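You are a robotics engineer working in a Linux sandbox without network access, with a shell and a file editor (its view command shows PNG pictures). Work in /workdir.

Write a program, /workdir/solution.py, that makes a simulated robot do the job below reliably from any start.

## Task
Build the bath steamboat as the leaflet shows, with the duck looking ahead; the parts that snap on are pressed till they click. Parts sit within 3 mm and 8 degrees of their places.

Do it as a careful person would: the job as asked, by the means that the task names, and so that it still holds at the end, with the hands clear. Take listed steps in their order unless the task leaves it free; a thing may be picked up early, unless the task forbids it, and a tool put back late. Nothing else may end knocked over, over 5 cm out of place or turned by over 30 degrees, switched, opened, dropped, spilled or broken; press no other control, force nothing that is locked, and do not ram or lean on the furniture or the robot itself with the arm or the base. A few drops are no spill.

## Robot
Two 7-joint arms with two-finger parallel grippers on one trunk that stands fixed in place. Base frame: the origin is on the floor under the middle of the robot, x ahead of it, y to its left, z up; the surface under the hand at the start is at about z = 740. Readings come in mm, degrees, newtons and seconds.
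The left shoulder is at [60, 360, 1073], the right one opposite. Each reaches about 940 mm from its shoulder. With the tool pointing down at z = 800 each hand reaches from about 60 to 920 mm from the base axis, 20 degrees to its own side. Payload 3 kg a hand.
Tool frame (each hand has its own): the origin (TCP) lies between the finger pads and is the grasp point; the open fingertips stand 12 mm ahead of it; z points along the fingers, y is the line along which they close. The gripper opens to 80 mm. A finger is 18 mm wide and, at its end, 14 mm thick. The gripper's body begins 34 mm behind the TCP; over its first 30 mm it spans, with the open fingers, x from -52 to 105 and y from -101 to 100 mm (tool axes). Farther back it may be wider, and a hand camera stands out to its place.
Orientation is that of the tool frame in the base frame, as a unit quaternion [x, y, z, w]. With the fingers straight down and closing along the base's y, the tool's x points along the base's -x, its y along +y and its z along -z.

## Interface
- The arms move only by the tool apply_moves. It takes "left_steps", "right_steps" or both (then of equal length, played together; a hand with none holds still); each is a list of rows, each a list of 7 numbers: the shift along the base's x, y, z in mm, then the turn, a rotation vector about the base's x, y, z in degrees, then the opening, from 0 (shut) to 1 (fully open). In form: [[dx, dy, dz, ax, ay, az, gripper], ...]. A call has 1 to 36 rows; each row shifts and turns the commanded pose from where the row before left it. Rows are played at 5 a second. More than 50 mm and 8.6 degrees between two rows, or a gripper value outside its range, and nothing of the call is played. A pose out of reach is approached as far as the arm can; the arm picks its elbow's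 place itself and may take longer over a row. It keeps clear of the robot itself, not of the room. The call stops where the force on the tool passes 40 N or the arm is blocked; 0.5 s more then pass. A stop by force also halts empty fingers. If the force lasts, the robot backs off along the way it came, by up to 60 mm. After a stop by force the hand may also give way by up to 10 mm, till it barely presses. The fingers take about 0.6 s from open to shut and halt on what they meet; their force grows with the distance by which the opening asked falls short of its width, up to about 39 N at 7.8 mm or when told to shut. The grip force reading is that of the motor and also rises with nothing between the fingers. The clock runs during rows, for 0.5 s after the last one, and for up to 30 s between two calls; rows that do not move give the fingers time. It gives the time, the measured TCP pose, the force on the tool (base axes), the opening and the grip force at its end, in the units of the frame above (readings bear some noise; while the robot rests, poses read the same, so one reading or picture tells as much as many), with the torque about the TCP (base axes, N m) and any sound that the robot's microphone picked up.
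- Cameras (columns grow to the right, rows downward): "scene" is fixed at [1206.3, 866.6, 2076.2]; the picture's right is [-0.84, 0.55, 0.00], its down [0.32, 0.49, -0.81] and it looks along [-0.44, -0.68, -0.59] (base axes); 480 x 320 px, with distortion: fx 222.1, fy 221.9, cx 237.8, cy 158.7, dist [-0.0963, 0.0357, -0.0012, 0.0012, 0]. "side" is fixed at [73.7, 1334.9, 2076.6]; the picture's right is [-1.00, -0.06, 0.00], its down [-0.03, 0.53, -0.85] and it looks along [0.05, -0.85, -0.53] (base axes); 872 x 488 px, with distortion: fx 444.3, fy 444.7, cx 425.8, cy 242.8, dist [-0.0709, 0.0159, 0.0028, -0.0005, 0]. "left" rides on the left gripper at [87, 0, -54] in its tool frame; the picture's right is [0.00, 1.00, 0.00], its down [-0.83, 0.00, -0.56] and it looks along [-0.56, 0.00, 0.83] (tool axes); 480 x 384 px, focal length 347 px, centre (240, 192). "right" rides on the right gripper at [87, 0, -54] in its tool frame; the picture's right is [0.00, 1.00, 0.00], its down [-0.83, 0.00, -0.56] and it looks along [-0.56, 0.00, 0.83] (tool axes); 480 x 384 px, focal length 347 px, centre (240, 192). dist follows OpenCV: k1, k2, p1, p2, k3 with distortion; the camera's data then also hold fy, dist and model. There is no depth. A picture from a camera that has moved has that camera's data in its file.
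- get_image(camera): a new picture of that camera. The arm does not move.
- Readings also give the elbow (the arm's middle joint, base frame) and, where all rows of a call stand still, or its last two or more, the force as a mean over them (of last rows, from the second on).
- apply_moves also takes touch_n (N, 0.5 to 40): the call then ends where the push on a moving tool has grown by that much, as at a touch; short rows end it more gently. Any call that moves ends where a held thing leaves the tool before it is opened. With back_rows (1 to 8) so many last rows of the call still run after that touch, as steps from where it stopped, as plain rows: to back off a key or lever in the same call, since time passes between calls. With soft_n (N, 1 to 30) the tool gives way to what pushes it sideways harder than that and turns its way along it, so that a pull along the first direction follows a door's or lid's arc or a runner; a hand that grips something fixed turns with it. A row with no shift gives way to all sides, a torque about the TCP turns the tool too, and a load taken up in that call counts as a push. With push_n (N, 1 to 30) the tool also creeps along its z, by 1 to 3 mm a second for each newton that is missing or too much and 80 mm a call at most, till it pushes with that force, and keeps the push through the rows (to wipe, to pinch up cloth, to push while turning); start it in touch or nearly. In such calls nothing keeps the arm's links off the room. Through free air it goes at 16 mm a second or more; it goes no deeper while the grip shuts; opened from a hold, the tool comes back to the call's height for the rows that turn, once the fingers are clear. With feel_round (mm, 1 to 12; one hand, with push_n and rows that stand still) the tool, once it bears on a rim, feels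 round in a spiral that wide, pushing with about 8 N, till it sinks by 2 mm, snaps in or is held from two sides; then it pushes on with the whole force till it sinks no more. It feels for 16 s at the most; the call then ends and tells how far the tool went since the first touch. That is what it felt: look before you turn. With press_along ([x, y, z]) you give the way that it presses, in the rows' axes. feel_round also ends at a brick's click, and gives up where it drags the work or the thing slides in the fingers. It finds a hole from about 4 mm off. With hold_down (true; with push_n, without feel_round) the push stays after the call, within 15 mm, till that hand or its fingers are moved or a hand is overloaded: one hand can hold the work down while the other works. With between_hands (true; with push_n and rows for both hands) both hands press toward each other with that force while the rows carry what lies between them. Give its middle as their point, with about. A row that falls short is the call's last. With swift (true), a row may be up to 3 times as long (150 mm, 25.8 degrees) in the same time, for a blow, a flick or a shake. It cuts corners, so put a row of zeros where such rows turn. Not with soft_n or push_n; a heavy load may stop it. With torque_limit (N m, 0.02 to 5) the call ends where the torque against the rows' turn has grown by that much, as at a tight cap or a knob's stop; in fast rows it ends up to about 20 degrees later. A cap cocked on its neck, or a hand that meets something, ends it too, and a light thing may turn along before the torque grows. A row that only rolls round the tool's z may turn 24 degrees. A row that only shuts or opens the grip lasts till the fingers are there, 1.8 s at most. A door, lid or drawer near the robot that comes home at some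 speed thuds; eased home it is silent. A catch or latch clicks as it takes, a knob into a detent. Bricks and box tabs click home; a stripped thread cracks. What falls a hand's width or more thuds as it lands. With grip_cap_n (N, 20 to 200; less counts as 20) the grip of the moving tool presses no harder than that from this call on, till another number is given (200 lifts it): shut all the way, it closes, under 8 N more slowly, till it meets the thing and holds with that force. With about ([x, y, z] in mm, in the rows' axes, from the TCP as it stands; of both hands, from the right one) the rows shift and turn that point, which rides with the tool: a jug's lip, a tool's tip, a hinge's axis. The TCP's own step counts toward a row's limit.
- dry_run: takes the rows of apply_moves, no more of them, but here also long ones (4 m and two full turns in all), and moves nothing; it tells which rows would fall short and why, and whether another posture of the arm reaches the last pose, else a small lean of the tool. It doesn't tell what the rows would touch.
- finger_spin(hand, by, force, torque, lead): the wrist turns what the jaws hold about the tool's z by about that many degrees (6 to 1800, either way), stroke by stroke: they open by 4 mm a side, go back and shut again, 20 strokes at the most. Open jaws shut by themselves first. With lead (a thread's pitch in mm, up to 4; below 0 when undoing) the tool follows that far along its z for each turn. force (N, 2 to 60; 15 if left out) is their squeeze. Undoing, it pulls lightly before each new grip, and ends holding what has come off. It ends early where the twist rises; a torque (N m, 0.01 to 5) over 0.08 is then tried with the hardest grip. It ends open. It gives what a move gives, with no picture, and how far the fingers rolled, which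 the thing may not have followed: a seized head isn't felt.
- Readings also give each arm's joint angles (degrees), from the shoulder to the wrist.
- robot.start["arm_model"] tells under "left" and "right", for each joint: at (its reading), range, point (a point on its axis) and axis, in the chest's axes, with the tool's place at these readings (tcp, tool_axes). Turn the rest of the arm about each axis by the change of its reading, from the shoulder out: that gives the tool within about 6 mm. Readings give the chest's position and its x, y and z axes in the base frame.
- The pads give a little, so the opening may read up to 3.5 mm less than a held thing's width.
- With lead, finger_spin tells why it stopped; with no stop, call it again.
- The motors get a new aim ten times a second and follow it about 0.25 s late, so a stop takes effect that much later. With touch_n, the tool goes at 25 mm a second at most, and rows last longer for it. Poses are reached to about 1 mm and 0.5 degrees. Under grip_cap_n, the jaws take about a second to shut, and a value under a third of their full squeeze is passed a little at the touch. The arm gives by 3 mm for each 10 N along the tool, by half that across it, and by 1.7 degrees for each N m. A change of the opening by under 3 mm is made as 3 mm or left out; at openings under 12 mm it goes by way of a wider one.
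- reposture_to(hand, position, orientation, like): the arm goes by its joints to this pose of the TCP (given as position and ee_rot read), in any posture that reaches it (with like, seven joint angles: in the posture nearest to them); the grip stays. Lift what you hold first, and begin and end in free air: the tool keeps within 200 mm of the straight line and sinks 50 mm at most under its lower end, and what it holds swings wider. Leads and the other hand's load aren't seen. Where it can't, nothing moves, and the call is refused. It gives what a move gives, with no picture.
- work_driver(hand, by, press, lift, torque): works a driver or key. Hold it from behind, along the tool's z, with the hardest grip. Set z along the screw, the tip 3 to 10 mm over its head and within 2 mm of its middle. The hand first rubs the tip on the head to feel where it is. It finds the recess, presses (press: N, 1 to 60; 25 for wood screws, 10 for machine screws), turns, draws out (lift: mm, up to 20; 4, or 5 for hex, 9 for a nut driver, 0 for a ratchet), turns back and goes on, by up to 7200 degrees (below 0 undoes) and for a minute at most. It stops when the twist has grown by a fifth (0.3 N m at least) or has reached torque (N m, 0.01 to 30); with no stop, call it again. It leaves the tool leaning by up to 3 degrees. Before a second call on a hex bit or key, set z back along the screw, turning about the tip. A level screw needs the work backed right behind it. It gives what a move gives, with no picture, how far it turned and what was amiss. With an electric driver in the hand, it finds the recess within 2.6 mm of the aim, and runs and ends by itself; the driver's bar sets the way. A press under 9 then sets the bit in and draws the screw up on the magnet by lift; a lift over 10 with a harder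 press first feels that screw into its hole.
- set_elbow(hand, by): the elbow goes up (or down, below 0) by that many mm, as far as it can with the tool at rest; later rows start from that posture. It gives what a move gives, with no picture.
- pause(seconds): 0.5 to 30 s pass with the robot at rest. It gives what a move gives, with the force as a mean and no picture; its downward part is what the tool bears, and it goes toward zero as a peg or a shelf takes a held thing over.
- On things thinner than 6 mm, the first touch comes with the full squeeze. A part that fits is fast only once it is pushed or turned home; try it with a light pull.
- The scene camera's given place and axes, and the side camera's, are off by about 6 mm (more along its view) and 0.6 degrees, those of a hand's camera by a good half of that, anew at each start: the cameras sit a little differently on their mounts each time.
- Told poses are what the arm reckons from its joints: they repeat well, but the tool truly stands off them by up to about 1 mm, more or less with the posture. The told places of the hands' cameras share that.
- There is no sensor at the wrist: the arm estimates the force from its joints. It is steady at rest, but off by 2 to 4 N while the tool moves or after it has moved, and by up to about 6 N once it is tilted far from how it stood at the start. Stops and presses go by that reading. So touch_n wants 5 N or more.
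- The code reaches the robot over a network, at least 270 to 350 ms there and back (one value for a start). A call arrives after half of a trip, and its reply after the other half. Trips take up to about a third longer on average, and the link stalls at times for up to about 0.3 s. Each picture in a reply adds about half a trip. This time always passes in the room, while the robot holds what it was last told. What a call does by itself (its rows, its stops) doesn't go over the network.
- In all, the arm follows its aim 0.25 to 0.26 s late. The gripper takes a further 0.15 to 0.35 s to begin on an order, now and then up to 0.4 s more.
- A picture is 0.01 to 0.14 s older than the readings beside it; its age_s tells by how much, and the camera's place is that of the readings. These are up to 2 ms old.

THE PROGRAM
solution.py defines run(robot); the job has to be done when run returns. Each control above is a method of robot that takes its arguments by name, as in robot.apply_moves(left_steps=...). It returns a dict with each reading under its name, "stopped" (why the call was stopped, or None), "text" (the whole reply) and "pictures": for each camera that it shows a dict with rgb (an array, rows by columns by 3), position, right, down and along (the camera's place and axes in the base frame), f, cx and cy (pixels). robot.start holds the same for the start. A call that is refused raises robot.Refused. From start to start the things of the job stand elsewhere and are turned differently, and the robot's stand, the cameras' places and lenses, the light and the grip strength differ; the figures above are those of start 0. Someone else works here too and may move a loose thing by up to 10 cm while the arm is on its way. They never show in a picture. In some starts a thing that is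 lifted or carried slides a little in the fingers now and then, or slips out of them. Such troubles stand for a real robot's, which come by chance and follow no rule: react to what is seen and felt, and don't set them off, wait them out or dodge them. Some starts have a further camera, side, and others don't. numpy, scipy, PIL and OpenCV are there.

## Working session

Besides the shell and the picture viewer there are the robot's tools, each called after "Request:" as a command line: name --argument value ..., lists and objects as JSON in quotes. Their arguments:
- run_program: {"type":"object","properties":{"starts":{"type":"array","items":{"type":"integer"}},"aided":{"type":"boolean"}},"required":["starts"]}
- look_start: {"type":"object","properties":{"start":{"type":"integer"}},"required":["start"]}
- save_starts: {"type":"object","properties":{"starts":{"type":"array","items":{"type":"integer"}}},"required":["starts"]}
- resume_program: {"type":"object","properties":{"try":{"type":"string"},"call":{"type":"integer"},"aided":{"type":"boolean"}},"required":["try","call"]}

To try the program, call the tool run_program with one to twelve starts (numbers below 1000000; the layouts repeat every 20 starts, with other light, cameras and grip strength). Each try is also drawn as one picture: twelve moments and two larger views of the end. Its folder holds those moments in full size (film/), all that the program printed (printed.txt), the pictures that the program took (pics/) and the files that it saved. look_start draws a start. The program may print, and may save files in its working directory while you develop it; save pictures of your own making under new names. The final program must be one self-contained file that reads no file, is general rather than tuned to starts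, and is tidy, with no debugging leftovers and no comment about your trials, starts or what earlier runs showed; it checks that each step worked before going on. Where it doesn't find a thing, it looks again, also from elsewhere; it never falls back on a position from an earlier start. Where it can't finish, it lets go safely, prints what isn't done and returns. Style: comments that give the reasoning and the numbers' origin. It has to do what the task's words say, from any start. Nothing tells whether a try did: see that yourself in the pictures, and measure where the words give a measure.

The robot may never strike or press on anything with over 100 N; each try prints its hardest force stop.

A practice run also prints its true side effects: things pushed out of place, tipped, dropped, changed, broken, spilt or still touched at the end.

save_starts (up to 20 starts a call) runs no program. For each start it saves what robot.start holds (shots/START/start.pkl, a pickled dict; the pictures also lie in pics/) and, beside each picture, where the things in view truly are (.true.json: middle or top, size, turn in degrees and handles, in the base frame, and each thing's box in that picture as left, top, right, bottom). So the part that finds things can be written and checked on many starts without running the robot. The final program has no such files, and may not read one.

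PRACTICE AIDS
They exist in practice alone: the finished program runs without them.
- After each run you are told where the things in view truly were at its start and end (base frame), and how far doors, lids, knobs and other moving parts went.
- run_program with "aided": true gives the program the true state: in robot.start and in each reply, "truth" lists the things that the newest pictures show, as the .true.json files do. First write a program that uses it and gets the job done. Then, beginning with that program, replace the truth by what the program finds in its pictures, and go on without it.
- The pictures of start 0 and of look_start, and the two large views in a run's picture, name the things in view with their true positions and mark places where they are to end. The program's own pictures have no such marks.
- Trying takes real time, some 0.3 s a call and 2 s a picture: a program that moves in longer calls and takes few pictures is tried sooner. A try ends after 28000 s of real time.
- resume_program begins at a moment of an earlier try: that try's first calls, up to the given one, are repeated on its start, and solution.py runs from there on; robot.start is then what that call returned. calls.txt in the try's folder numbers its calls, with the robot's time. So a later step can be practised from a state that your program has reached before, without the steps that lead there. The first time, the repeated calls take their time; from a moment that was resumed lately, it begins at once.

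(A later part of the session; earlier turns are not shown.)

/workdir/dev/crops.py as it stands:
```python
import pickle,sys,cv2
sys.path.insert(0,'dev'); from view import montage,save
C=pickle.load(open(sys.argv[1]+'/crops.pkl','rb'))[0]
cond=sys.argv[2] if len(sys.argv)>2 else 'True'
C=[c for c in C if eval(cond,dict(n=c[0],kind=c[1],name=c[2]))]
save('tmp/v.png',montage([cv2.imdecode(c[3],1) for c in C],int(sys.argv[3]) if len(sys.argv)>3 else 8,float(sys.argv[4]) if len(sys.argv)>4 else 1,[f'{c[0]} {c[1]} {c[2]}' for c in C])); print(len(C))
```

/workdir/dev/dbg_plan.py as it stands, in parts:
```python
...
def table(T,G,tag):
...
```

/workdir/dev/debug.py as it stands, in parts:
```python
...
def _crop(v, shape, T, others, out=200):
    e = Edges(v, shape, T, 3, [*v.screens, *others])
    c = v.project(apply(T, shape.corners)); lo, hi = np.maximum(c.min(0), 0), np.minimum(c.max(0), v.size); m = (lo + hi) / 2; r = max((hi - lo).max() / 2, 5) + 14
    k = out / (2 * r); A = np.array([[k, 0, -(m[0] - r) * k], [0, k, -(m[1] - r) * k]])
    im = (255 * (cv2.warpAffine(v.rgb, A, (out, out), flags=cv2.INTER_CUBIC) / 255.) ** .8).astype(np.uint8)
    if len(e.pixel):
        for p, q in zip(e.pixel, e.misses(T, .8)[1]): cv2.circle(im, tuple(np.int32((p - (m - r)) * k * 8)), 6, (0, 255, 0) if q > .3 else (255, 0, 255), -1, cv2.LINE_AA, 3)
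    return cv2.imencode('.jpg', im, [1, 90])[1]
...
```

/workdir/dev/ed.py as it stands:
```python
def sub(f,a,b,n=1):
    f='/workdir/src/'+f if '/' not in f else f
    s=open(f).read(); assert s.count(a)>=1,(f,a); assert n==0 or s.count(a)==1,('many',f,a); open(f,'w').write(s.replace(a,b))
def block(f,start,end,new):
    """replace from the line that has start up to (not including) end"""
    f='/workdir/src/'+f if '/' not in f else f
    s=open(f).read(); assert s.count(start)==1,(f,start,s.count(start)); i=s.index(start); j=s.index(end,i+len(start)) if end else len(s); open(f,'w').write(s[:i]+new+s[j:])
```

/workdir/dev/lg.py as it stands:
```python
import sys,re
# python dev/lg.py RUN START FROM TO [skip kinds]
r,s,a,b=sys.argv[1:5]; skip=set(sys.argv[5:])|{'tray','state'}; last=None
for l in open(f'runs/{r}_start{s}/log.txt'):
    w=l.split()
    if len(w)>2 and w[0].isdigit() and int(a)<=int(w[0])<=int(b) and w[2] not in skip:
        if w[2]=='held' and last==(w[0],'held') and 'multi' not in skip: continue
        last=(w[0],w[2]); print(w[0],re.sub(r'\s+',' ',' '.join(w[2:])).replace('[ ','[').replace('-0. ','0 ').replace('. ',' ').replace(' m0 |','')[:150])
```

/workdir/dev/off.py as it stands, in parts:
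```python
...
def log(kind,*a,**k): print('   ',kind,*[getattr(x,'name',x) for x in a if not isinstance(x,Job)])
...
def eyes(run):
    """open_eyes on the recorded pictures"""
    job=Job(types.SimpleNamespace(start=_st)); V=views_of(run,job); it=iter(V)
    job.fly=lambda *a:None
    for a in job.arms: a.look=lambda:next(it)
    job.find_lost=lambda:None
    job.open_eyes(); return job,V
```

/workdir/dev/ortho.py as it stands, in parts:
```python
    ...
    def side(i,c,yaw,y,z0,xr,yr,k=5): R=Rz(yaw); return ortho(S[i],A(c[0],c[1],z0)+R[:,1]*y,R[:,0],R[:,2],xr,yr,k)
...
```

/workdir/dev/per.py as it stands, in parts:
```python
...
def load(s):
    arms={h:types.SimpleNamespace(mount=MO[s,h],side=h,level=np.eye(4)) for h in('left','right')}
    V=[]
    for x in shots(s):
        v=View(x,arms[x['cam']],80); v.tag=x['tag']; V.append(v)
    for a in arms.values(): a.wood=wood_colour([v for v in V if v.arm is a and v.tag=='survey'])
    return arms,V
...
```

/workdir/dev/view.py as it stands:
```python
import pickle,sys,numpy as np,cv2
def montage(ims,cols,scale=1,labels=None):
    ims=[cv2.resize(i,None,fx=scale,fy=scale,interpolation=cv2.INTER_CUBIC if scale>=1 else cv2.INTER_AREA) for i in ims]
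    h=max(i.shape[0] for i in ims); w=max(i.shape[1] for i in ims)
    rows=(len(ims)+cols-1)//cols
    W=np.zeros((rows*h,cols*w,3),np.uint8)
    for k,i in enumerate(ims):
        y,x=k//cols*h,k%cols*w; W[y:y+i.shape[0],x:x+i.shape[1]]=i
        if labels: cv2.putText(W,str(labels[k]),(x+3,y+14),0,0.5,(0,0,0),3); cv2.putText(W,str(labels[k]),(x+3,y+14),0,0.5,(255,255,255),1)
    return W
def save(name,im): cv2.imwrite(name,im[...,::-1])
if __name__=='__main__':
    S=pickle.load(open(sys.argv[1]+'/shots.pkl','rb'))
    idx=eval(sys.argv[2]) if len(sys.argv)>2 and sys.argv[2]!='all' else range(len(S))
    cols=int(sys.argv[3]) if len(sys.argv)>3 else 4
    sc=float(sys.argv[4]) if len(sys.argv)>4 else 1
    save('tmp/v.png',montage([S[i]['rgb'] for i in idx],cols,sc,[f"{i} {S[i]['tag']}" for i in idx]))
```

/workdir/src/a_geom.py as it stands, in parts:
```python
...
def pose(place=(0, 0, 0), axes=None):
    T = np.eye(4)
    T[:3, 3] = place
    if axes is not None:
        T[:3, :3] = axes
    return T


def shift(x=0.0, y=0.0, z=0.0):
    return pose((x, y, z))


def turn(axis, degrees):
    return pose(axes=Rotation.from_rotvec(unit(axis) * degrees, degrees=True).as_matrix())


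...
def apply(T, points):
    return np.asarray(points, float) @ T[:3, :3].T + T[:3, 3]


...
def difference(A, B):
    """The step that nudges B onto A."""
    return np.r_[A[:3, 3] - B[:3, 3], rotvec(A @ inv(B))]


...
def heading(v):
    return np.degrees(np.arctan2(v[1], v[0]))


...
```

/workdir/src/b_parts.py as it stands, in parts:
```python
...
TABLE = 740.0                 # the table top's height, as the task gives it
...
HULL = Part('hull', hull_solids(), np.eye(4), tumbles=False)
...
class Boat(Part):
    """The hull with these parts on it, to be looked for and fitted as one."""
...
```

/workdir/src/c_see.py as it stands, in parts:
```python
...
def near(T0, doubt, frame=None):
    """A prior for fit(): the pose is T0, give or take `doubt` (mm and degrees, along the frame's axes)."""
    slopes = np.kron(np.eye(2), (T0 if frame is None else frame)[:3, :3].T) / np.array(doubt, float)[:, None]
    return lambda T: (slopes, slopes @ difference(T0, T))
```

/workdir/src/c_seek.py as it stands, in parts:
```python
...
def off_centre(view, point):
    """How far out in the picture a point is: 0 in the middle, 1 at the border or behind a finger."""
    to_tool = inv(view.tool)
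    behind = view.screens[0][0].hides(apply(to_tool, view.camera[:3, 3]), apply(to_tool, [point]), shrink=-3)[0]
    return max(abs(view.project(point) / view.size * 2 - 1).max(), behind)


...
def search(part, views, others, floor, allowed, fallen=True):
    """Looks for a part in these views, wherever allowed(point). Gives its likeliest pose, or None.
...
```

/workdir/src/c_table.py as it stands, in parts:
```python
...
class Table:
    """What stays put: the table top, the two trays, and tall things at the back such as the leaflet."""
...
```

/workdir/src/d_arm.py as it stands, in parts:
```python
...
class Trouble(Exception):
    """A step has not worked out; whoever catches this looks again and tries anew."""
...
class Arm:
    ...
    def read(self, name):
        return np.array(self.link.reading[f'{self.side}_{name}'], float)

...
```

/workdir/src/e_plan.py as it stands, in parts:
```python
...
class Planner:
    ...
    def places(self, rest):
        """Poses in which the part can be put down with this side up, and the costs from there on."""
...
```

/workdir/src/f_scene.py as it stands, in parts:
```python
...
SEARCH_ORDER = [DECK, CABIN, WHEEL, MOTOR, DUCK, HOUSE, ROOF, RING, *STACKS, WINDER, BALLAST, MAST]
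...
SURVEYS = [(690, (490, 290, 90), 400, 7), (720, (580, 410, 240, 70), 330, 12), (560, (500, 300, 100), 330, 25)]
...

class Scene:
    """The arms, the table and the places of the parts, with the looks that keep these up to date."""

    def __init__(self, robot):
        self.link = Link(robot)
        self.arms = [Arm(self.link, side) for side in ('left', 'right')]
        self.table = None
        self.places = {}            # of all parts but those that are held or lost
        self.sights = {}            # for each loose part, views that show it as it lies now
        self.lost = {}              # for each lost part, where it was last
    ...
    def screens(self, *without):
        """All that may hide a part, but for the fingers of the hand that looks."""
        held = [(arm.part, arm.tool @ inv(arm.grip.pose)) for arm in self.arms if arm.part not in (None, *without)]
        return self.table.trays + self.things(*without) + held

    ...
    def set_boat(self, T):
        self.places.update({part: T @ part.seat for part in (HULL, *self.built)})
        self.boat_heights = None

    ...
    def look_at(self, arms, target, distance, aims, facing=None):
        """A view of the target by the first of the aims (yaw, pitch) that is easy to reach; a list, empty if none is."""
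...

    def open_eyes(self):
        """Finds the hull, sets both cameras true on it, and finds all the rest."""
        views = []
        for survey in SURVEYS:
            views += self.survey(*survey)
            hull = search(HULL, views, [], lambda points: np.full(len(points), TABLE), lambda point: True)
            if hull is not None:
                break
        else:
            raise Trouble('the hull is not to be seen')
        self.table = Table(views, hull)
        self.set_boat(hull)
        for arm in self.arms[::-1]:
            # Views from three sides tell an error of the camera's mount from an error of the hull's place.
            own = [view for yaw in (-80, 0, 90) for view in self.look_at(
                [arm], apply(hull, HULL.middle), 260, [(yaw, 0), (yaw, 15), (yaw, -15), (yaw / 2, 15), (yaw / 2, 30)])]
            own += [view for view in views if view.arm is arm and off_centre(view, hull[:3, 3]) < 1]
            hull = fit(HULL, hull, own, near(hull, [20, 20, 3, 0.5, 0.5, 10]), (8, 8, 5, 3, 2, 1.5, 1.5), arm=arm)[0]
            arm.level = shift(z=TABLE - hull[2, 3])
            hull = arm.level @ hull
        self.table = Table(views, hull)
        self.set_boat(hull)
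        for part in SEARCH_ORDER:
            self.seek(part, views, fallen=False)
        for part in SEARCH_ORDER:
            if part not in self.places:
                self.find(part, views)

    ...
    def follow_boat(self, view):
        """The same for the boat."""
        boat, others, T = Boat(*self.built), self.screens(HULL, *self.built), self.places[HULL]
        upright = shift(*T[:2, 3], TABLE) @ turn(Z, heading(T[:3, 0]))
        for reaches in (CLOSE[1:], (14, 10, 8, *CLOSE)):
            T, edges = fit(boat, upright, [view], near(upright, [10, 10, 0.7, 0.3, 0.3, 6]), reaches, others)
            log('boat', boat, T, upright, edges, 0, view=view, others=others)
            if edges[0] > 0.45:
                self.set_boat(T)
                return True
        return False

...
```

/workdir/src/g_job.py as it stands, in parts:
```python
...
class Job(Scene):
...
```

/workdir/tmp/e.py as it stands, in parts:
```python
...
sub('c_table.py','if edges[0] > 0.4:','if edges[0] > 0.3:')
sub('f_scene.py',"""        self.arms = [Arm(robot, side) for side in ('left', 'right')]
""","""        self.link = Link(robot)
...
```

```bash
cd /workdir && python dev/lg.py 025 15 150 295 boat host tray | cut -c1-170; python dev/crops.py runs/025_start15 "(name=='ring' and n<240 and n>155) or (name=='duck' and 265<n<330)" 8
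```

```text
151 heard snap
152 press deck -0.1 [1.9 3.3 11 ] True -1
155 seated deck l [0 -0.1 -0.3 -0.6 -0.3 -0.1] e [68] err [-1.2 0.8 -1.5] yaw -0 tilt 1/0
155 plan ring r home c1.0 w37 tilt0 tw0 at [631 -181 744.] real 388s
158 follow ring r [4.7 -4.1 -5.2 -0.3 -0.6 -1.1] e [74] m80 | err [4.7 -3.5 -5.1] yaw -90 tilt 1/0
163 approach [0.6 0.1 -0.2 0 -0.1 -0.2]
164 close 0.0 36.6
164 TROUBLE the fingers have closed to 0 mm, not on
173 found ring [628.4 -182.4 744.2] [0 0 1.] 1
173 plan ring r home c1.0 w37 tilt0 tw0 at [628 -182 744.] real 426s
175 follow ring r [7.7 -0.2 -4.9 0.1 -0.7 0.3] e [74] m81 | err [5.1 -0.6 -4.7] yaw -90 tilt 1/0
180 approach [0.2 -0.4 -0.4 -0.1 0.1 0.2]
181 close 0.0 36.6
181 TROUBLE the fingers have closed to 0 mm, not on
190 found ring [628.6 -182.4 744.2] [0 0 1.] 1
190 plan ring r home c1.0 w37 tilt0 tw0 at [629 -182 744.] real 459s
192 follow ring r [-2 -0.4 -6.8 0 0.5 0.2] e [74 75] m83 | err [-4.5 -0.8 -6.6] yaw -90 tilt 1/0
196 approach [0.4 0.1 0.4 0.2 -0.1 -0.3]
197 close 0.0 36.6
197 TROUBLE the fingers have closed to 0 mm, not on
206 found ring [628.1 -182.4 744.2] [0 0 1.] 1
206 plan ring r home c1.0 w37 tilt0 tw0 at [628 -182 744.] real 488s
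208 follow ring r [-0.9 1.9 -6.1 0.2 0.4 -0.1] e [74 75] m83 | err [-3.8 1.5 -5.9] yaw -90 tilt 0/0
212 approach [-0.3 -0.7 1 -0.2 0 0 ]
213 close 0.0 36.6
213 TROUBLE the fingers have closed to 0 mm, not on
222 found ring [628.3 -182.4 744.2] [0 0 1.] 1
222 plan ring l home c2.0 w37 tilt7 tw0 at [628 -182 744.] real 517s
225 follow ring l [1.9 1 0 -0.1 -0.1 -0.2] e [75 74] m78 | err [-0.8 0.6 0.1] yaw -90 tilt 0/0
232 approach [-0.8 0.4 0.4 -0.2 -0.3 -0.2]
233 close 34.1 36.6
234 held ring l [0 -0.2 -0.2 0.2 0 0.2] e [73] err [-0.9 0.7 -0.5] yaw -90 tilt 0/0
236 held ring l [0 0 0 0.1 0 0 ] e [74] err [-0.4 0.1 -0.4] yaw -90 tilt 0/0
236 plan ring l home c0.1 w37 tilt8 tw0 at [631 -183 785.] real 543s
238 held ring l [0 0 0 -0.1 0 0 ] e [73] err [-1.4 0.2 0 ] yaw 90 tilt 0/0
243 held ring l [0 0 0 0 0 -0.] e [73] err [-1.1 0.9 -0.6] yaw 90 tilt 0/0
248 peck ring 0.8 [1.6 0.5 5.3]
248 press ring 0.8 [1.6 0.5 5.3] True 0
251 seated ring l [-0.4 -0.2 0.9 -0.1 0 0.4] e [74] err [-0.5 0.8 -0.1] yaw -90 tilt 0/0
251 plan duck NONE [546.6 -277 753.9] [0.5 0.9 0.1]
255 follow duck r [-2.3 -0.4 -1.9 -1.1 3.3 1.5] e [66 66] m96 | err [1 1.1 -0.4] yaw -1 tilt 88/82
255 strokes 223 128
255 stroke duck [-0.1 4 537.7 -270.9 781.6 -5.4 -15.5 0 18.8 1 ]
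261 approach [1.1 -0.1 1 -0.2 0 0.2]
265 found duck [540.7 -277.5 753.6] [-0.2 1 0 ] 1
265 plan duck l hand c7.6 w36 tilt45 tw0 at [541 -277 754.] real 631s
268 follow duck l [0.6 0 -0.1 0.5 -2.8 -0.4] e [53 68] m88 | err [-1.7 1.2 -2 ] yaw -4 tilt 88/82
268 plan duck l hand c7.7 w36 tilt32 tw0 at [541 -277 753.] real 645s
271 follow duck l [2 -0.2 1.5 21.7 -12.3 3.2] e [65 63 68] m92 | err [0.3 1 -0.2] yaw -0 tilt 83/82
271 plan duck l hand c9.6 w36 tilt37 tw0 at [543 -278 752.] real 657s
274 follow duck l [0.2 0 -0.9 1.2 -0.6 0 ] e [69 69 68 67] m91 | err [0.5 1 -0.3] yaw -0 tilt 83/82
278 approach [-0.5 -0.5 0.2 0 -0.1 -0.1]
279 close 33.0 36.0
280 held duck l [0 -0.3 0.9 0.3 0.4 0 ] e [65] err [1.2 -0.2 0.3] yaw 0 tilt 83/82
282 held duck l [0.2 0 0 0.1 -0.1 -0.1] e [65] err [0.7 0.1 -0.6] yaw 1 tilt 83/82
282 plan duck l hand c5.9 w36 tilt37 tw0 at [544 -279 792.] real 676s
284 held duck l [0.1 0.1 0 0.1 -0.1 0 ] e [69] err [-1 -1 0.4] yaw 0 tilt 73/72
287 hand duck r [-0.9 -0.1 -0.1 0 1.1 -1.2] e [40 68] err [-1.8 -0.7 0.6] yaw -1 tilt 73/72
290 hand duck r [-1.6 -0.7 0.3 -1.2 0.9 -1.5] e [35 66] err [-2.3 -1.8 1.1] yaw -1 tilt 71/72
290 TROUBLE the duck does not sit in the fingers as
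24
```

View /workdir/tmp/v.png

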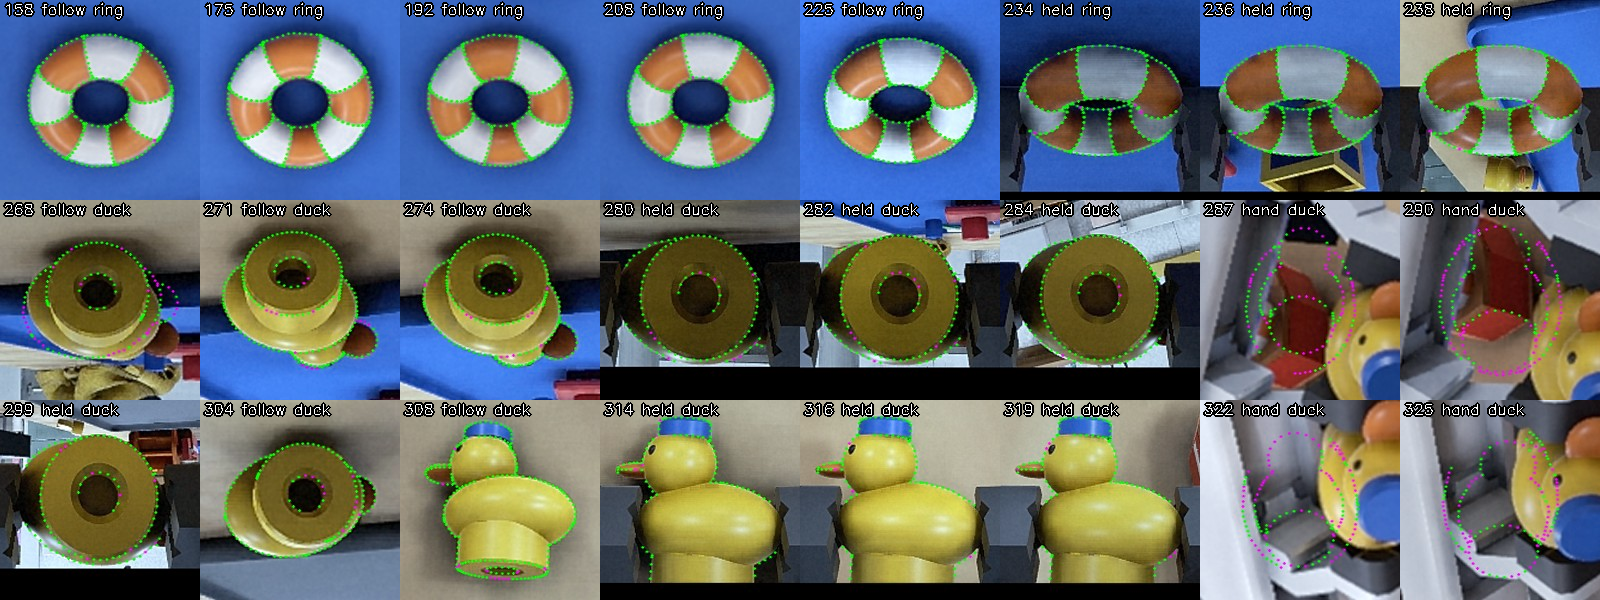

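```bash
cd /workdir && cat dev/off.py | head -40; python - <<'E'
import pickle,glob,numpy as np
from scipy.spatial.transform import Rotation as R
np.set_printoptions(precision=1,suppress=True,linewidth=200)
for d in sorted(glob.glob('runs/02[2-5]_start*')):
    try: S=pickle.load(open(d+'/states.pkl','rb'))
    except Exception as e: continue
    s=S[min(S)]
    print(d[5:].ljust(12),*[f"| {a['mount'][:3,3]} {R.from_matrix(a['mount'][:3,:3]).as_rotvec(degrees=True)} lev {a['level'][2,3]:.1f} off {np.median(a['offsets'],0)}" for a in s['arms']])
E
head -30 runs/025_start15/calls.txt | cut -c1-150; ls runs/025_start15/pics | head -30
```

```text
# offline helper: job with a restored state
import types,sys,os,pickle,glob
for f in sorted(glob.glob('src/*.py')): exec(open(f).read())
exec(open('dev/debug.py').read())
_say=print
_st=pickle.load(open('shots/0/start.pkl','rb'))
def job_of(run,n=10**6):
    job=Job(types.SimpleNamespace(start=_st)); _restore(job,run,n); return job
def log(kind,*a,**k): print('   ',kind,*[getattr(x,'name',x) for x in a if not isinstance(x,Job)])
def pick_cost(job,room,part,T):
    G=grips_for(part,T[2,:3]); G.pose,G.width=G.start,G.span
    c=(room.costs(job.arms,T[None],G)[:,0]+G.cost).min(0); return round(c.min(),1),round(G.width[c.argmin()],1)
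import json
def views_of(run,job):
    V=[]
    for f in sorted(glob.glob(run+'/pics/*.png')):
        n,side=os.path.basename(f)[:-4].split('_')
        if n=='000' or side not in('left','right'): continue
        d=json.load(open(f[:-4]+'.json')); d['rgb']=cv2.imread(f)[...,::-1].copy()
        v=View(d,job.arms[side=='right'],80); v.n=int(n); V.append(v)
    return V
def eyes(run):
    """open_eyes on the recorded pictures"""
    job=Job(types.SimpleNamespace(start=_st)); V=views_of(run,job); it=iter(V)
    job.fly=lambda *a:None
    for a in job.arms: a.look=lambda:next(it)
    job.find_lost=lambda:None
    job.open_eyes(); return job,V
022_start10  | [-2.6  1.5  0.9] [0.  0.  0.2] lev -0.6 off [0.4 0.3 0.4] | [-2.8 -3.  -6.9] [ 0.2 -0.1  0.1] lev 1.5 off [ 0.  -0.6 -0.7]
022_start4   | [-1.6  3.1 -3. ] [ 0.2 -0.   0.1] lev -0.3 off [-1.  -0.3  0.8] | [ 2.2 -1.4  1.7] [-0.2 -0.1  0.2] lev 2.4 off [ 0.2  0.6 -0.8]
022_start5   | [-2.4 -3.1 -1.4] [ 0.   0.2 -0.3] lev -0.2 off [ 0.7 -0.4  0.6] | [0.6 1.9 0.2] [-0.4  0.2 -0.1] lev 0.8 off [-0.6 -0.1 -0.7]
022_start7   | [-1.3  2.1  1.9] [-0.1  0.3 -0.2] lev -0.8 off [-0.8 -0.2  0.6] | [-1.  -0.7 -3.1] [ 0.2 -0.1  0.1] lev -0.6 off [ 0.4  0.4 -0.7]
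024_start0   | [ 0.4 -2.9 -1.2] [-0.   0.3  0.1] lev -0.4 off [-1.  -0.   0.8] | [ 2.8 -1.   1.1] [-0.3 -0.1 -0.2] lev 0.5 off [ 0.4  0.6 -0.8]
024_start1   | [ 1.4  0.7 -0.4] [-0.1 -0.  -0.2] lev -0.8 off [ 0.4 -0.7  0.5] | [-1.3  0.2  0. ] [-0.1  0.1 -0.4] lev -0.7 off [-0.4  0.1 -0.7]
024_start12  | [ 3.  -0.6  2.4] [-0.   0.  -0.6] lev 0.0 off [0.1 0.7 0.4] | [-1.6  2.4 -2.6] [ 0.4 -0.1  0.3] lev -0.6 off [ 0.1 -0.2 -0.7]
024_start7   | [-1.4  1.9  1.9] [-0.1  0.3 -0.2] lev -0.9 off [-0.8 -0.2  0.6] | [-1.  -0.8 -3. ] [ 0.2 -0.2  0.1] lev -0.3 off [ 0.4  0.4 -0.7]
025_start13  | [-1.  -2.5 -4. ] [-0.1  0.1  0.1] lev 0.2 off [0.4 0.7 0.5] | [-1.1  0.4 -1.1] [-0.2  0.3  0.1] lev 0.9 off [ 0.3 -0.4 -0.7]
025_start14  | [ 1.2 -0.6 -9.3] [-0.2 -0.2  0.2] lev 0.2 off [ 0.8 -0.5 -0.8] | [ 2.5 -0.3 -4.3] [0.  0.2 0.1] lev 1.2 off [ 0.  -0.5 -0.7]
025_start15  | [0.  1.1 5.1] [ 0.1  0.3 -0.1] lev -0.9 off [-0.6  0.7  0.8] | [ -2.7  18.6 -19.7] [ 2.   0.3 -0.5] lev -21.8 off [-0.5 -0.3 -1.8]
025_start16  | [-0.8 -5.8 -2.8] [-0.4 -0.2  0.2] lev -1.1 off [-0.7 -0.6  0.7] | [3.5 1.2 5.6] [-0.1  0.   0. ] lev 1.5 off [ 0.2  0.6 -0.8]
025_start17  | [ 2.4  3.3 -2.4] [-0.1 -0.  -0.1] lev -0.5 off [-0.1 -0.6  0.4] | [ 3.1  0.5 -0.1] [0.3 0.1 0.1] lev 0.3 off [-0.2  0.4 -0.6]
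1 3.9 s apply_moves
2 8.5 s apply_moves
3 8.8 s get_image
4 12.1 s apply_moves
5 12.5 s get_image
6 15.7 s apply_moves
7 16.0 s get_image
8 20.7 s apply_moves
9 25.2 s apply_moves
10 25.5 s get_image
11 28.7 s apply_moves
12 29.1 s get_image
13 32.3 s apply_moves
14 32.6 s get_image
15 43.7 s apply_moves
16 46.6 s apply_moves
17 46.9 s get_image
18 51.1 s apply_moves
19 51.4 s get_image
20 56.0 s apply_moves
21 56.3 s get_image
22 62.3 s apply_moves
23 67.0 s apply_moves
24 67.4 s get_image
25 71.7 s apply_moves
26 72.1 s get_image
27 76.8 s apply_moves
28 77.2 s get_image
29 109.5 s apply_moves
30 109.9 s get_image
000_left.json
000_left.png
000_right.json
000_right.png
000_scene.json
000_scene.png
000_side.json
000_side.png
004_left.json
004_left.png
006_left.json
006_left.png
009_left.json
009_left.png
013_right.json
013_right.png
016_right.json
016_right.png
018_right.json
018_right.png
022_right.json
022_right.png
025_right.json
025_right.png
027_right.json
027_right.png
032_left.json
032_left.png
035_left.json
035_left.png
```

```bash
cd /workdir && cat > dev/t_eyes.py <<'E'
import sys; sys.path.insert(0,'dev')
exec(open('dev/off.py').read())
from view import montage,save
run=sys.argv[1]
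_fit=fit; ims=[]; labs=[]
def fit(shape,T,views,prior,reaches,others=(),arm=None):
    R=_fit(shape,T,views,prior,reaches,others,arm)
    if arm:
        print(arm.side,'from',T[:3,3],heading(T[:3,0]).round(1),'to',R[0][:3,3],heading(R[0][:3,0]).round(1),'edges',(R[1]*100).round(),'mount',difference(arm.mount,np.eye(4)))
        for v in views: ims.append(cv2.imdecode(_crop(v,shape,R[0],[],260),1)); labs.append(f'{v.n}{arm.side[0]}')
    return R
class Done(Exception): pass
def seek(*a,**k): raise Done
Job.seek=seek
try: eyes(run)
except Done: pass
save('tmp/v.png',montage(ims,6,1,labs))
E
python dev/t_eyes.py runs/025_start15
```

```text
right from [685.8  55.3 746.4] 112.2 to [684.2  57.  761.8] 113.3 edges [34. 27. 33. 68.] mount [ -2.7  18.6 -19.7   2.    0.3  -0.5]
left from [684.2  57.  740. ] 113.3 to [684.2  55.5 740.9] 112.4 edges [68. 69. 67. 74.] mount [ 0.   1.1  5.1  0.1  0.3 -0.1]
```

View /workdir/tmp/v.png

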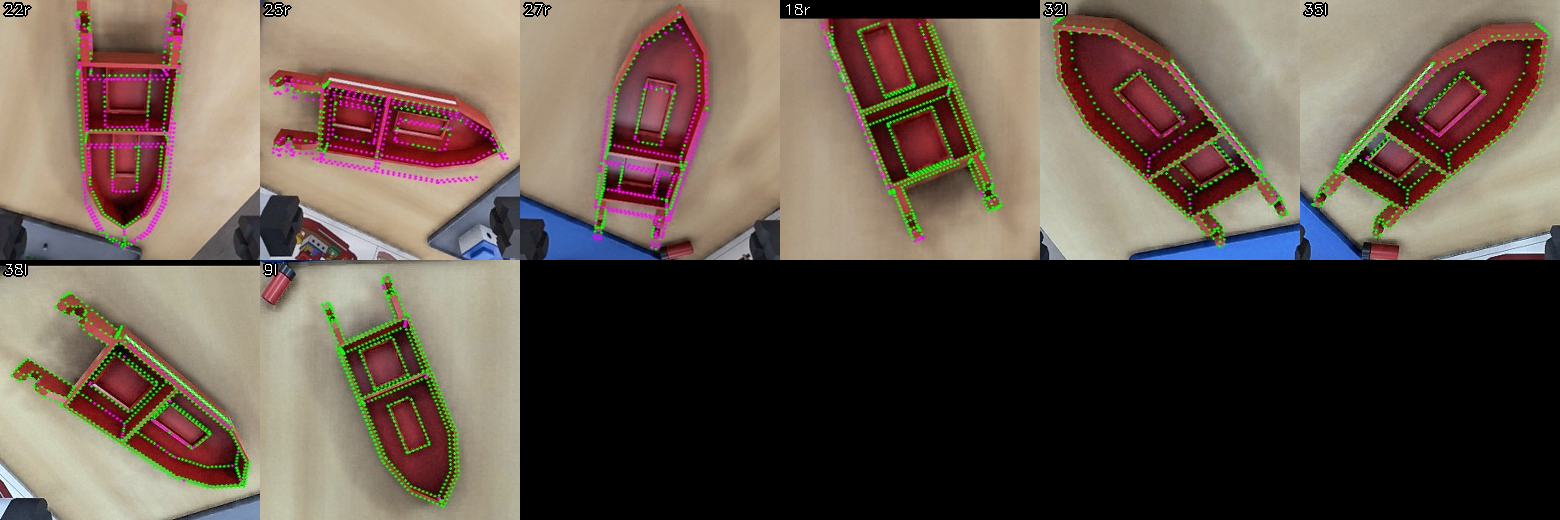

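```bash
cd /workdir && python - <<'E'
import sys; sys.path.insert(0,'dev')
from ed import *
block('f_scene.py', '    def open_eyes(self):', '        self.table = Table(views, hull)\n        self.set_boat(hull)\n        for part in SEARCH_ORDER:', '''    def set_camera(self, arm, hull, surveyed):
        """Finds how the arm's camera truly sits on its mount, which is told to about 4 mm. Gives the hull's pose.

        Views from three sides tell an error of the mount from an error of the hull's place."""
        views = [view for yaw in (-80, 0, 90) for view in self.look_at(
            [arm], apply(hull, HULL.middle), 260, [(yaw, 0), (yaw, 15), (yaw, -15), (yaw / 2, 15), (yaw / 2, 30)])]
        views += [view for view in surveyed if view.arm is arm and off_centre(view, hull[:3, 3]) < 1]
        for guess in [(0, 0), (0, -5), (0, 5), (-5, 0), (5, 0)]:
            arm.mount, arm.level = shift(*guess), np.eye(4)
            T, edges = fit(HULL, hull, views, near(hull, [20, 20, 3, 0.5, 0.5, 10]), (8, 8, 5, 3, 2, 1.5, 1.5), arm=arm)
            log('camera', arm.side, guess, difference(arm.mount, np.eye(4)), T[2, 3] - TABLE, edges * 100)
            if edges.min() > 0.5 and abs(T[2, 3] - TABLE) < 5:
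                arm.level = shift(z=TABLE - T[2, 3])
                return arm.level @ T
        arm.mount = np.eye(4)
        raise Trouble('the views of the hull do not agree')

    def open_eyes(self):
        """Finds the hull, sets both cameras true on it, and finds all the rest."""
        views = []
        for survey in SURVEYS:
            views += self.survey(*survey)
            hull = search(HULL, views, [], lambda points: np.full(len(points), TABLE), lambda point: True)
            if hull is not None:
                break
        else:
            raise Trouble('the hull is not to be seen')
        hull = on_table(hull)
        self.table, self.places = Table(views, hull), {}
        self.set_boat(hull)
        for arm in self.arms[::-1]:
            hull = self.set_camera(arm, hull, views)
''')
sub('f_scene.py', '''class Scene:
    """The arms''', '''def on_table(T):
    """The hull's pose T, set level and onto the table."""
    return shift(*T[:2, 3], TABLE) @ turn(Z, heading(T[:3, 0]))


class Scene:
    """The arms''')
sub('f_scene.py', """        boat, others, T = Boat(*self.built), self.screens(HULL, *self.built), self.places[HULL]
        upright = shift(*T[:2, 3], TABLE) @ turn(Z, heading(T[:3, 0]))
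""", """        boat, others, upright = Boat(*self.built), self.screens(HULL, *self.built), on_table(self.places[HULL])
""")
E
cat > dev/t_eyes.py <<'E'
import sys; sys.path.insert(0,'dev')
exec(open('dev/off.py').read())
class Done(Exception): pass
def seek(*a,**k): raise Done
Job.seek=seek
for run in sys.argv[1:]:
    print(run)
    try: eyes(run)
    except Done: pass
    except Exception as e: print('FAIL',repr(e))
E
sed -n '/def open_eyes/,/def seek/p' src/f_scene.py | tail -16
(python dev/t_eyes.py runs/025_start* runs/024_start{0,1} > tmp/a.txt 2>&1 &  python dev/t_eyes.py runs/022_start* runs/024_start12 runs/018_start{2,3} > tmp/b.txt 2>&1; wait); cat tmp/a.txt tmp/b.txt
```

```text
        else:
            raise Trouble('the hull is not to be seen')
        hull = on_table(hull)
        self.table, self.places = Table(views, hull), {}
        self.set_boat(hull)
        for arm in self.arms[::-1]:
            hull = self.set_camera(arm, hull, views)
        self.table = Table(views, hull)
        self.set_boat(hull)
        for part in SEARCH_ORDER:
            self.seek(part, views, fallen=False)
        for part in SEARCH_ORDER:
            if part not in self.places:
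                self.find(part, views)

    def seek(self, part, views, fallen=True):
runs/025_start13
    camera right (0, 0) [-1.1  0.6 -1.2 -0.2  0.3  0.1] -0.6790566414778141 [63.3 62.7 65.2 66.8]
    camera left (0, 0) [-1.  -2.5 -4.  -0.1  0.1  0.1] -0.15062301568093517 [69.1 66.9 66.5 69.8]
runs/025_start14
    camera right (0, 0) [ 2.7 -0.  -4.7  0.   0.2  0.1] -0.7490165936534368 [66.2 66.3 68.7 71.6]
    camera left (0, 0) [ 1.2 -0.6 -9.3 -0.2 -0.2  0.2] -0.19982432639619674 [70.4 70.8 67.9 71.8]
runs/025_start15
    camera right (0, 0) [-1.5  6.  -5.2 -0.3 -0.2 -0.2] -1.1605071095136736 [68.6 68.  69.8 70.3]
    camera left (0, 0) [-0.1  1.1  5.   0.1  0.3 -0.1] 0.9040176815332188 [68.5 69.1 66.6 73.5]
runs/025_start16
    camera right (0, 0) [ 3.5  1.1  5.8 -0.1  0.   0. ] -1.6573612638728719 [70.  67.  67.7 71.3]
    camera left (0, 0) [-0.8 -5.8 -2.8 -0.4 -0.2  0.2] 1.0974570344466201 [65.5 62.1 61.1 65.7]
runs/025_start17
    camera right (0, 0) [ 3.1  0.5 -0.1  0.3  0.1  0.1] -0.284941710588555 [67.3 68.3 69.1 71.8]
    camera left (0, 0) [ 2.4  3.3 -2.4 -0.1 -0.  -0.1] 0.47771030711976437 [68.5 67.2 69.4 69.8]
runs/024_start0
    camera right (0, 0) [ 2.8 -1.   1.2 -0.3 -0.1 -0.2] -0.471927329753953 [68.6 66.  66.6 73.4]
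    camera left (0, 0) [ 0.4 -2.9 -1.2 -0.   0.3  0.1] 0.39862591020232685 [69.1 67.1 68.4 72.4]
runs/024_start1
    camera right (0, 0) [-1.4  0.1  0.1 -0.1  0.1 -0.4] 0.6078213777384462 [69.4 69.8 71.8 71.9]
    camera left (0, 0) [ 1.4  0.6 -0.3 -0.1 -0.  -0.2] 0.7220645720269658 [65.7 63.8 63.9 64.8]bash:  1246 Killed                     python dev/t_eyes.py runs/022_start* runs/024_start12 runs/018_start{2,3} > tmp/b.txt 2>&1
```

```bash
cd /workdir && python dev/lg.py 025 13 460 530 boat host tray | cut -c1-170; sed -n 470,476p runs/025_start13/calls.txt | cut -c1-250; python dev/crops.py runs/025_start13 "name=='mast' and n<525" 8
```

```text
460 heard snap
461 press roof -1.0 [2 3 4.9] True -1
464 seated roof r [0.1 0.8 -0.9 1 -0.1 0.9] e [64] err [-0.8 0.2 -0.1] yaw 0 tilt 1/0
464 plan mast r table c13.6 w70 tilt10 tw13 at [856 -281 749.] real 1064s
466 follow mast r [-0.6 -0.9 -0.3 0.8 0.4 0.4] e [64 70 72] m78 | err [0 0.1 0.4] yaw 1 tilt 95/95
466 plan mast r table c13.8 w70 tilt17 tw13 at [855 -282 749.] real 1081s
468 follow mast r [0.1 0.1 -0.1 0.1 0 0 ] e [67 66 70 72] m74 | err [0.1 0.1 0.4] yaw 1 tilt 95/95
472 approach [0 -0.5 -0.5 -0.3 0 0 ]
473 STOP stopped in row 1 (right hand): the force on the tool passed its limit at 40 N (the readings are from after the stop); the commanded pose is now t
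473 close 48.9 69.5
473 TROUBLE the fingers have closed to 49 mm, not on
480 found mast [849.1 -281.1 748.5] [-0.2 1 -0.1] 1
480 plan mast r hand c12.4 w6 tilt12 tw25 at [849 -281 749.] real 1108s
482 follow mast r [0.1 -0.7 -0.6 0.6 0.1 0.9] e [64 69] m84 | err [0.3 0.2 -0.8] yaw 0 tilt 95/95
482 strokes 203 185
482 stroke mast [-0.3 40 851.6 -273.4 771.6 9.3 -14.1 0 18.8 1 ]
486 approach [0.5 0 0.3 0 -0.1 0.1]
490 found mast [855.9 -295.4 749.3] [0.1 1 -0.1] 1
490 plan mast r table c13.2 w70 tilt22 tw13 at [856 -295 749.] real 1140s
492 follow mast r [-0.5 -0.5 -0.4 0.1 0.1 0 ] e [61 68] m71 | err [-0.7 0.4 -0.2] yaw -0 tilt 95/95
499 approach [0.1 -0.4 -0.6 0.1 0.3 0.1]
500 close 49.4 69.5
500 TROUBLE the fingers have closed to 49 mm, not on
507 found mast [848 -293.8 749.5] [0.1 1 -0.1] 1
507 plan mast r table c12.3 w6 tilt25 tw0 at [848 -294 749.] real 1176s
509 follow mast r [-1 0.2 -0.2 0.3 -0.1 -0.3] e [62 66] m77 | err [-0.8 0.4 -0.1] yaw -0 tilt 96/95
515 approach [-0.6 0.2 0.6 -0.2 0 0.3]
516 close 4.4 6.0
517 held mast r [1.3 -0.1 -0.3 0.1 -0.1 0.4] e [53] err [-1.8 2.1 0.3] yaw 0 tilt 95/95
519 held mast r [-0.1 -0.1 0 0 -0.1 -0.1] e [65] err [-1.5 1.6 0.3] yaw 1 tilt 95/95
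519 plan mast r table c7.5 w6 tilt25 tw0 at [847 -293 790.] real 1203s
521 held mast r [0.1 -0.2 0 -0.1 -0.2 -0.1] e [69] err [2.3 -0.6 0.9] yaw 0 tilt 95/95
525 put mast [0.8 0.3 -0.5 -0.1 -0.2 0.1]
528 follow mast r [-1 0.3 0.3 -0.2 0.5 0.8] e [61] m80 | err [1.8 -0.4 1.1] yaw -0 tilt 95/95
528 plan mast r hand c3.4 w13 tilt2 tw0 at [703 -339 755.] real 1236s
470 956.3 s apply_moves
471 959.0 s apply_moves
472 961.0 s apply_moves
473 962.2 s apply_moves
474 964.0 s pause
475 965.6 s apply_moves
476 968.2 s apply_moves
8
```

```bash
cd /workdir && python dev/lg.py 025 16 522 660 boat tray | cut -c1-150; python dev/crops.py runs/025_start16 "name=='mast' and 530<n<660" 9 0.8
```

```text
524 seated roof r [-0.3 1.1 -1.5 1.8 -0.3 -0.1] e [65] err [0.2 2.3 -0.9] yaw -1 tilt 2/0
524 plan mast r hand c5.8 w13 tilt11 tw0 at [833 -461 756.] real 1283s
526 follow mast r [0.2 -0.4 -1.3 1.4 3.4 0.5] e [64 73 73] m91 | err [1 0.6 0.6] yaw -1 tilt 96/95
526 plan mast r hand c8.3 w6 tilt10 tw0 at [833 -461 754.] real 1293s
528 follow mast r [-0.1 -0.2 0.1 -0.1 0.2 0 ] e [66 64 73 73] m91 | err [0.9 0.4 0.8] yaw -0 tilt 95/95
533 approach [-0.5 -0.1 0.3 -0.3 0 0 ]
534 close 4.6 6.0
535 held mast r [0.2 0.1 0.1 0 0.1 -0.1] e [64] err [-0.4 0 0.2] yaw 0 tilt 96/95
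537 held mast r [0 0 0 0 0 -0.] e [69] err [-0.1 -0.2 0 ] yaw 0 tilt 96/95
537 plan mast r hand c3.0 w6 tilt10 tw0 at [833 -461 794.] real 1310s
539 held mast r [0 0 0 0 0 -0.] e [70] err [0.3 1.2 0.7] yaw 1 tilt 45/44
542 hand mast l [1.7 1.1 1.2 0.1 1 -2.4] e [64 71] err [2 1.9 1.7] yaw -1 tilt 45/44
545 hand mast l [1.2 0.6 1.3 0.4 -2.8 -4.4] e [56 68] err [1.8 0.4 1.5] yaw -3 tilt 44/44
548 approach [0 -0.3 0.2 0.1 0.1 -0.2]
549 close 6.1 6.0
554 held mast l [-0.1 0.2 -0.2 0.1 0.7 1.8] e [54] err [1.7 0.2 2 ] yaw -5 tilt 44/44
554 plan mast l home c0.0 w6 tilt44 tw0 at [781 -12 801.] real 1355s
556 held mast l [0 0 -0.1 0.1 0.1 0.1] e [57] err [0.8 1.9 2.7] yaw -8 tilt 0/1
556 host roof l [0.1 -0.2 -0.1 0 0 -0.3] e [59] err [-0.4 0 0.3] yaw -1 tilt 0/0
558 held mast l [0 0 -0.1 0.2 0.1 0.1] e [58] err [0.4 1.9 2.1] yaw -8 tilt 0/1
558 host roof l [0 -0.3 -0.2 0 0 0 ] e [60] err [-0.5 0.1 0.1] yaw -0 tilt 0/0
560 peck mast 14.3 [-0.5 0.1 1.9]
565 press mast 14.0 [-0.1 0.3 4 ] False 0
567 held mast l [0 -0.1 -0.1 0.2 0.1 0.1] e [56] err [1 1.8 2 ] yaw -9 tilt 1/1
567 host roof l [0 -0.3 -0.2 0 0 -0.3] e [58] err [-0.3 -0.4 0 ] yaw -1 tilt 0/0
572 peck mast 14.2 [-1.6 -1.5 0.8]
577 press mast 12.8 [-0.1 -0.5 -1.7] False 0
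579 held mast l [0 -0.1 -0.1 0.1 0.2 0.1] e [56] err [1.2 1.8 1.9] yaw -12 tilt 0/1
579 host roof l [0 -0.2 -0.1 -0.1 0 -0.3] e [58] err [-0.3 -0.7 -0.4] yaw -1 tilt 0/0
582 peck mast 15.7 [-0.1 0.3 1.8]
588 press mast 14.4 [0 -0.6 2.9] False 0
590 held mast l [0.1 -0.1 0 0.1 0.1 0.1] e [52] err [1.4 1 1.8] yaw -13 tilt 0/1
590 host roof l [0 -0.2 -0.2 0 0 -0.2] e [58] err [-0.6 -0.1 -0.2] yaw -0 tilt 0/0
595 peck mast 14.1 [-0.4 0.8 1.6]
605 press mast 2.7 [0.3 1.2 3.9] True 0
608 seated mast l [-2.4 3.3 0.7 -5.7 0.3 12.8] e [62] err [-0.5 0.3 0.8] yaw 1 tilt 5/5
610 seated mast l [-2.3 2.5 -0.4 -5.3 0.3 12.6] e [62 59] err [-0.5 -0.5 -0.2] yaw 0 tilt 5/5
610 TROUBLE the mast does not sit right
614 plan mast l home c0.0 w6 tilt5 tw0 at [627 -132 843.] real 1480s
618 follow mast l [-0.2 0.1 0.2 -0.2 0 -0.2] e [63 62 59] m87 | err [-0.6 -0.4 0 ] yaw 0 tilt 5/5
625 approach [-0.4 0.3 0.2 -0.1 -0.1 -0.3]
626 close 6.1 6.0
627 held mast l [0.1 -0.4 0 0 0 -0.1] e [43] err [-1.4 -0.6 -0.3] yaw 3 tilt 5/5
629 held mast l [0 0 0 0 -0.1 0 ] e [58] err [-1.3 -0.3 -0.1] yaw 3 tilt 5/4
629 plan mast l home c0.0 w6 tilt5 tw0 at [626 -132 884.] real 1503s
631 held mast l [-0.1 0.1 -0.2 0 0.1 0 ] e [56] err [-1.9 0 0.2] yaw 3 tilt 0/1
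631 host roof l [-0.1 -0.3 -0.1 0 0 0.2] e [61] err [-0.8 -0.7 -0.2] yaw 1 tilt 0/0
636 held mast l [-0.1 0.1 -0.2 0 0.1 0 ] e [56] err [-1.7 -0.6 -0.4] yaw 4 tilt 0/1
636 host roof l [0 -0.3 -0.2 0 0 0.1] e [60] err [-0.7 -0.8 -0.3] yaw 0 tilt 0/0
638 peck mast 11.8 [-0.6 0.7 2.8]
644 press mast 1.5 [-0.3 0.3 2.6] True 0
647 seated mast l [0.9 2.5 1.1 -3.4 0 -4.4] e [62] err [-0.6 0.3 0.7] yaw 0 tilt 3/3
649 seated mast l [0.9 2.1 0.6 -3.1 0.1 -4.5] e [62 61] err [-0.6 -0.1 0.2] yaw -0 tilt 3/3
651 seated wheel l [-0.5 -0.4 0.3 -0.3 0 0.3] e [65] err [-0.5 -0.4 0.4] yaw 1 tilt 90/90
654 seated mast r [0.7 2.1 0.5 -3.3 0.1 -4.1] e [61] err [0.2 1.1 0.3] yaw 0 tilt 3/3
657 seated mast r [0.8 1.9 0.3 -3.1 0.2 -4 ] e [61 71] err [0.3 1 0.1] yaw 0 tilt 3/3
660 END real 1554.9178001880646 cpu 184.95821887 MB 499
23
```

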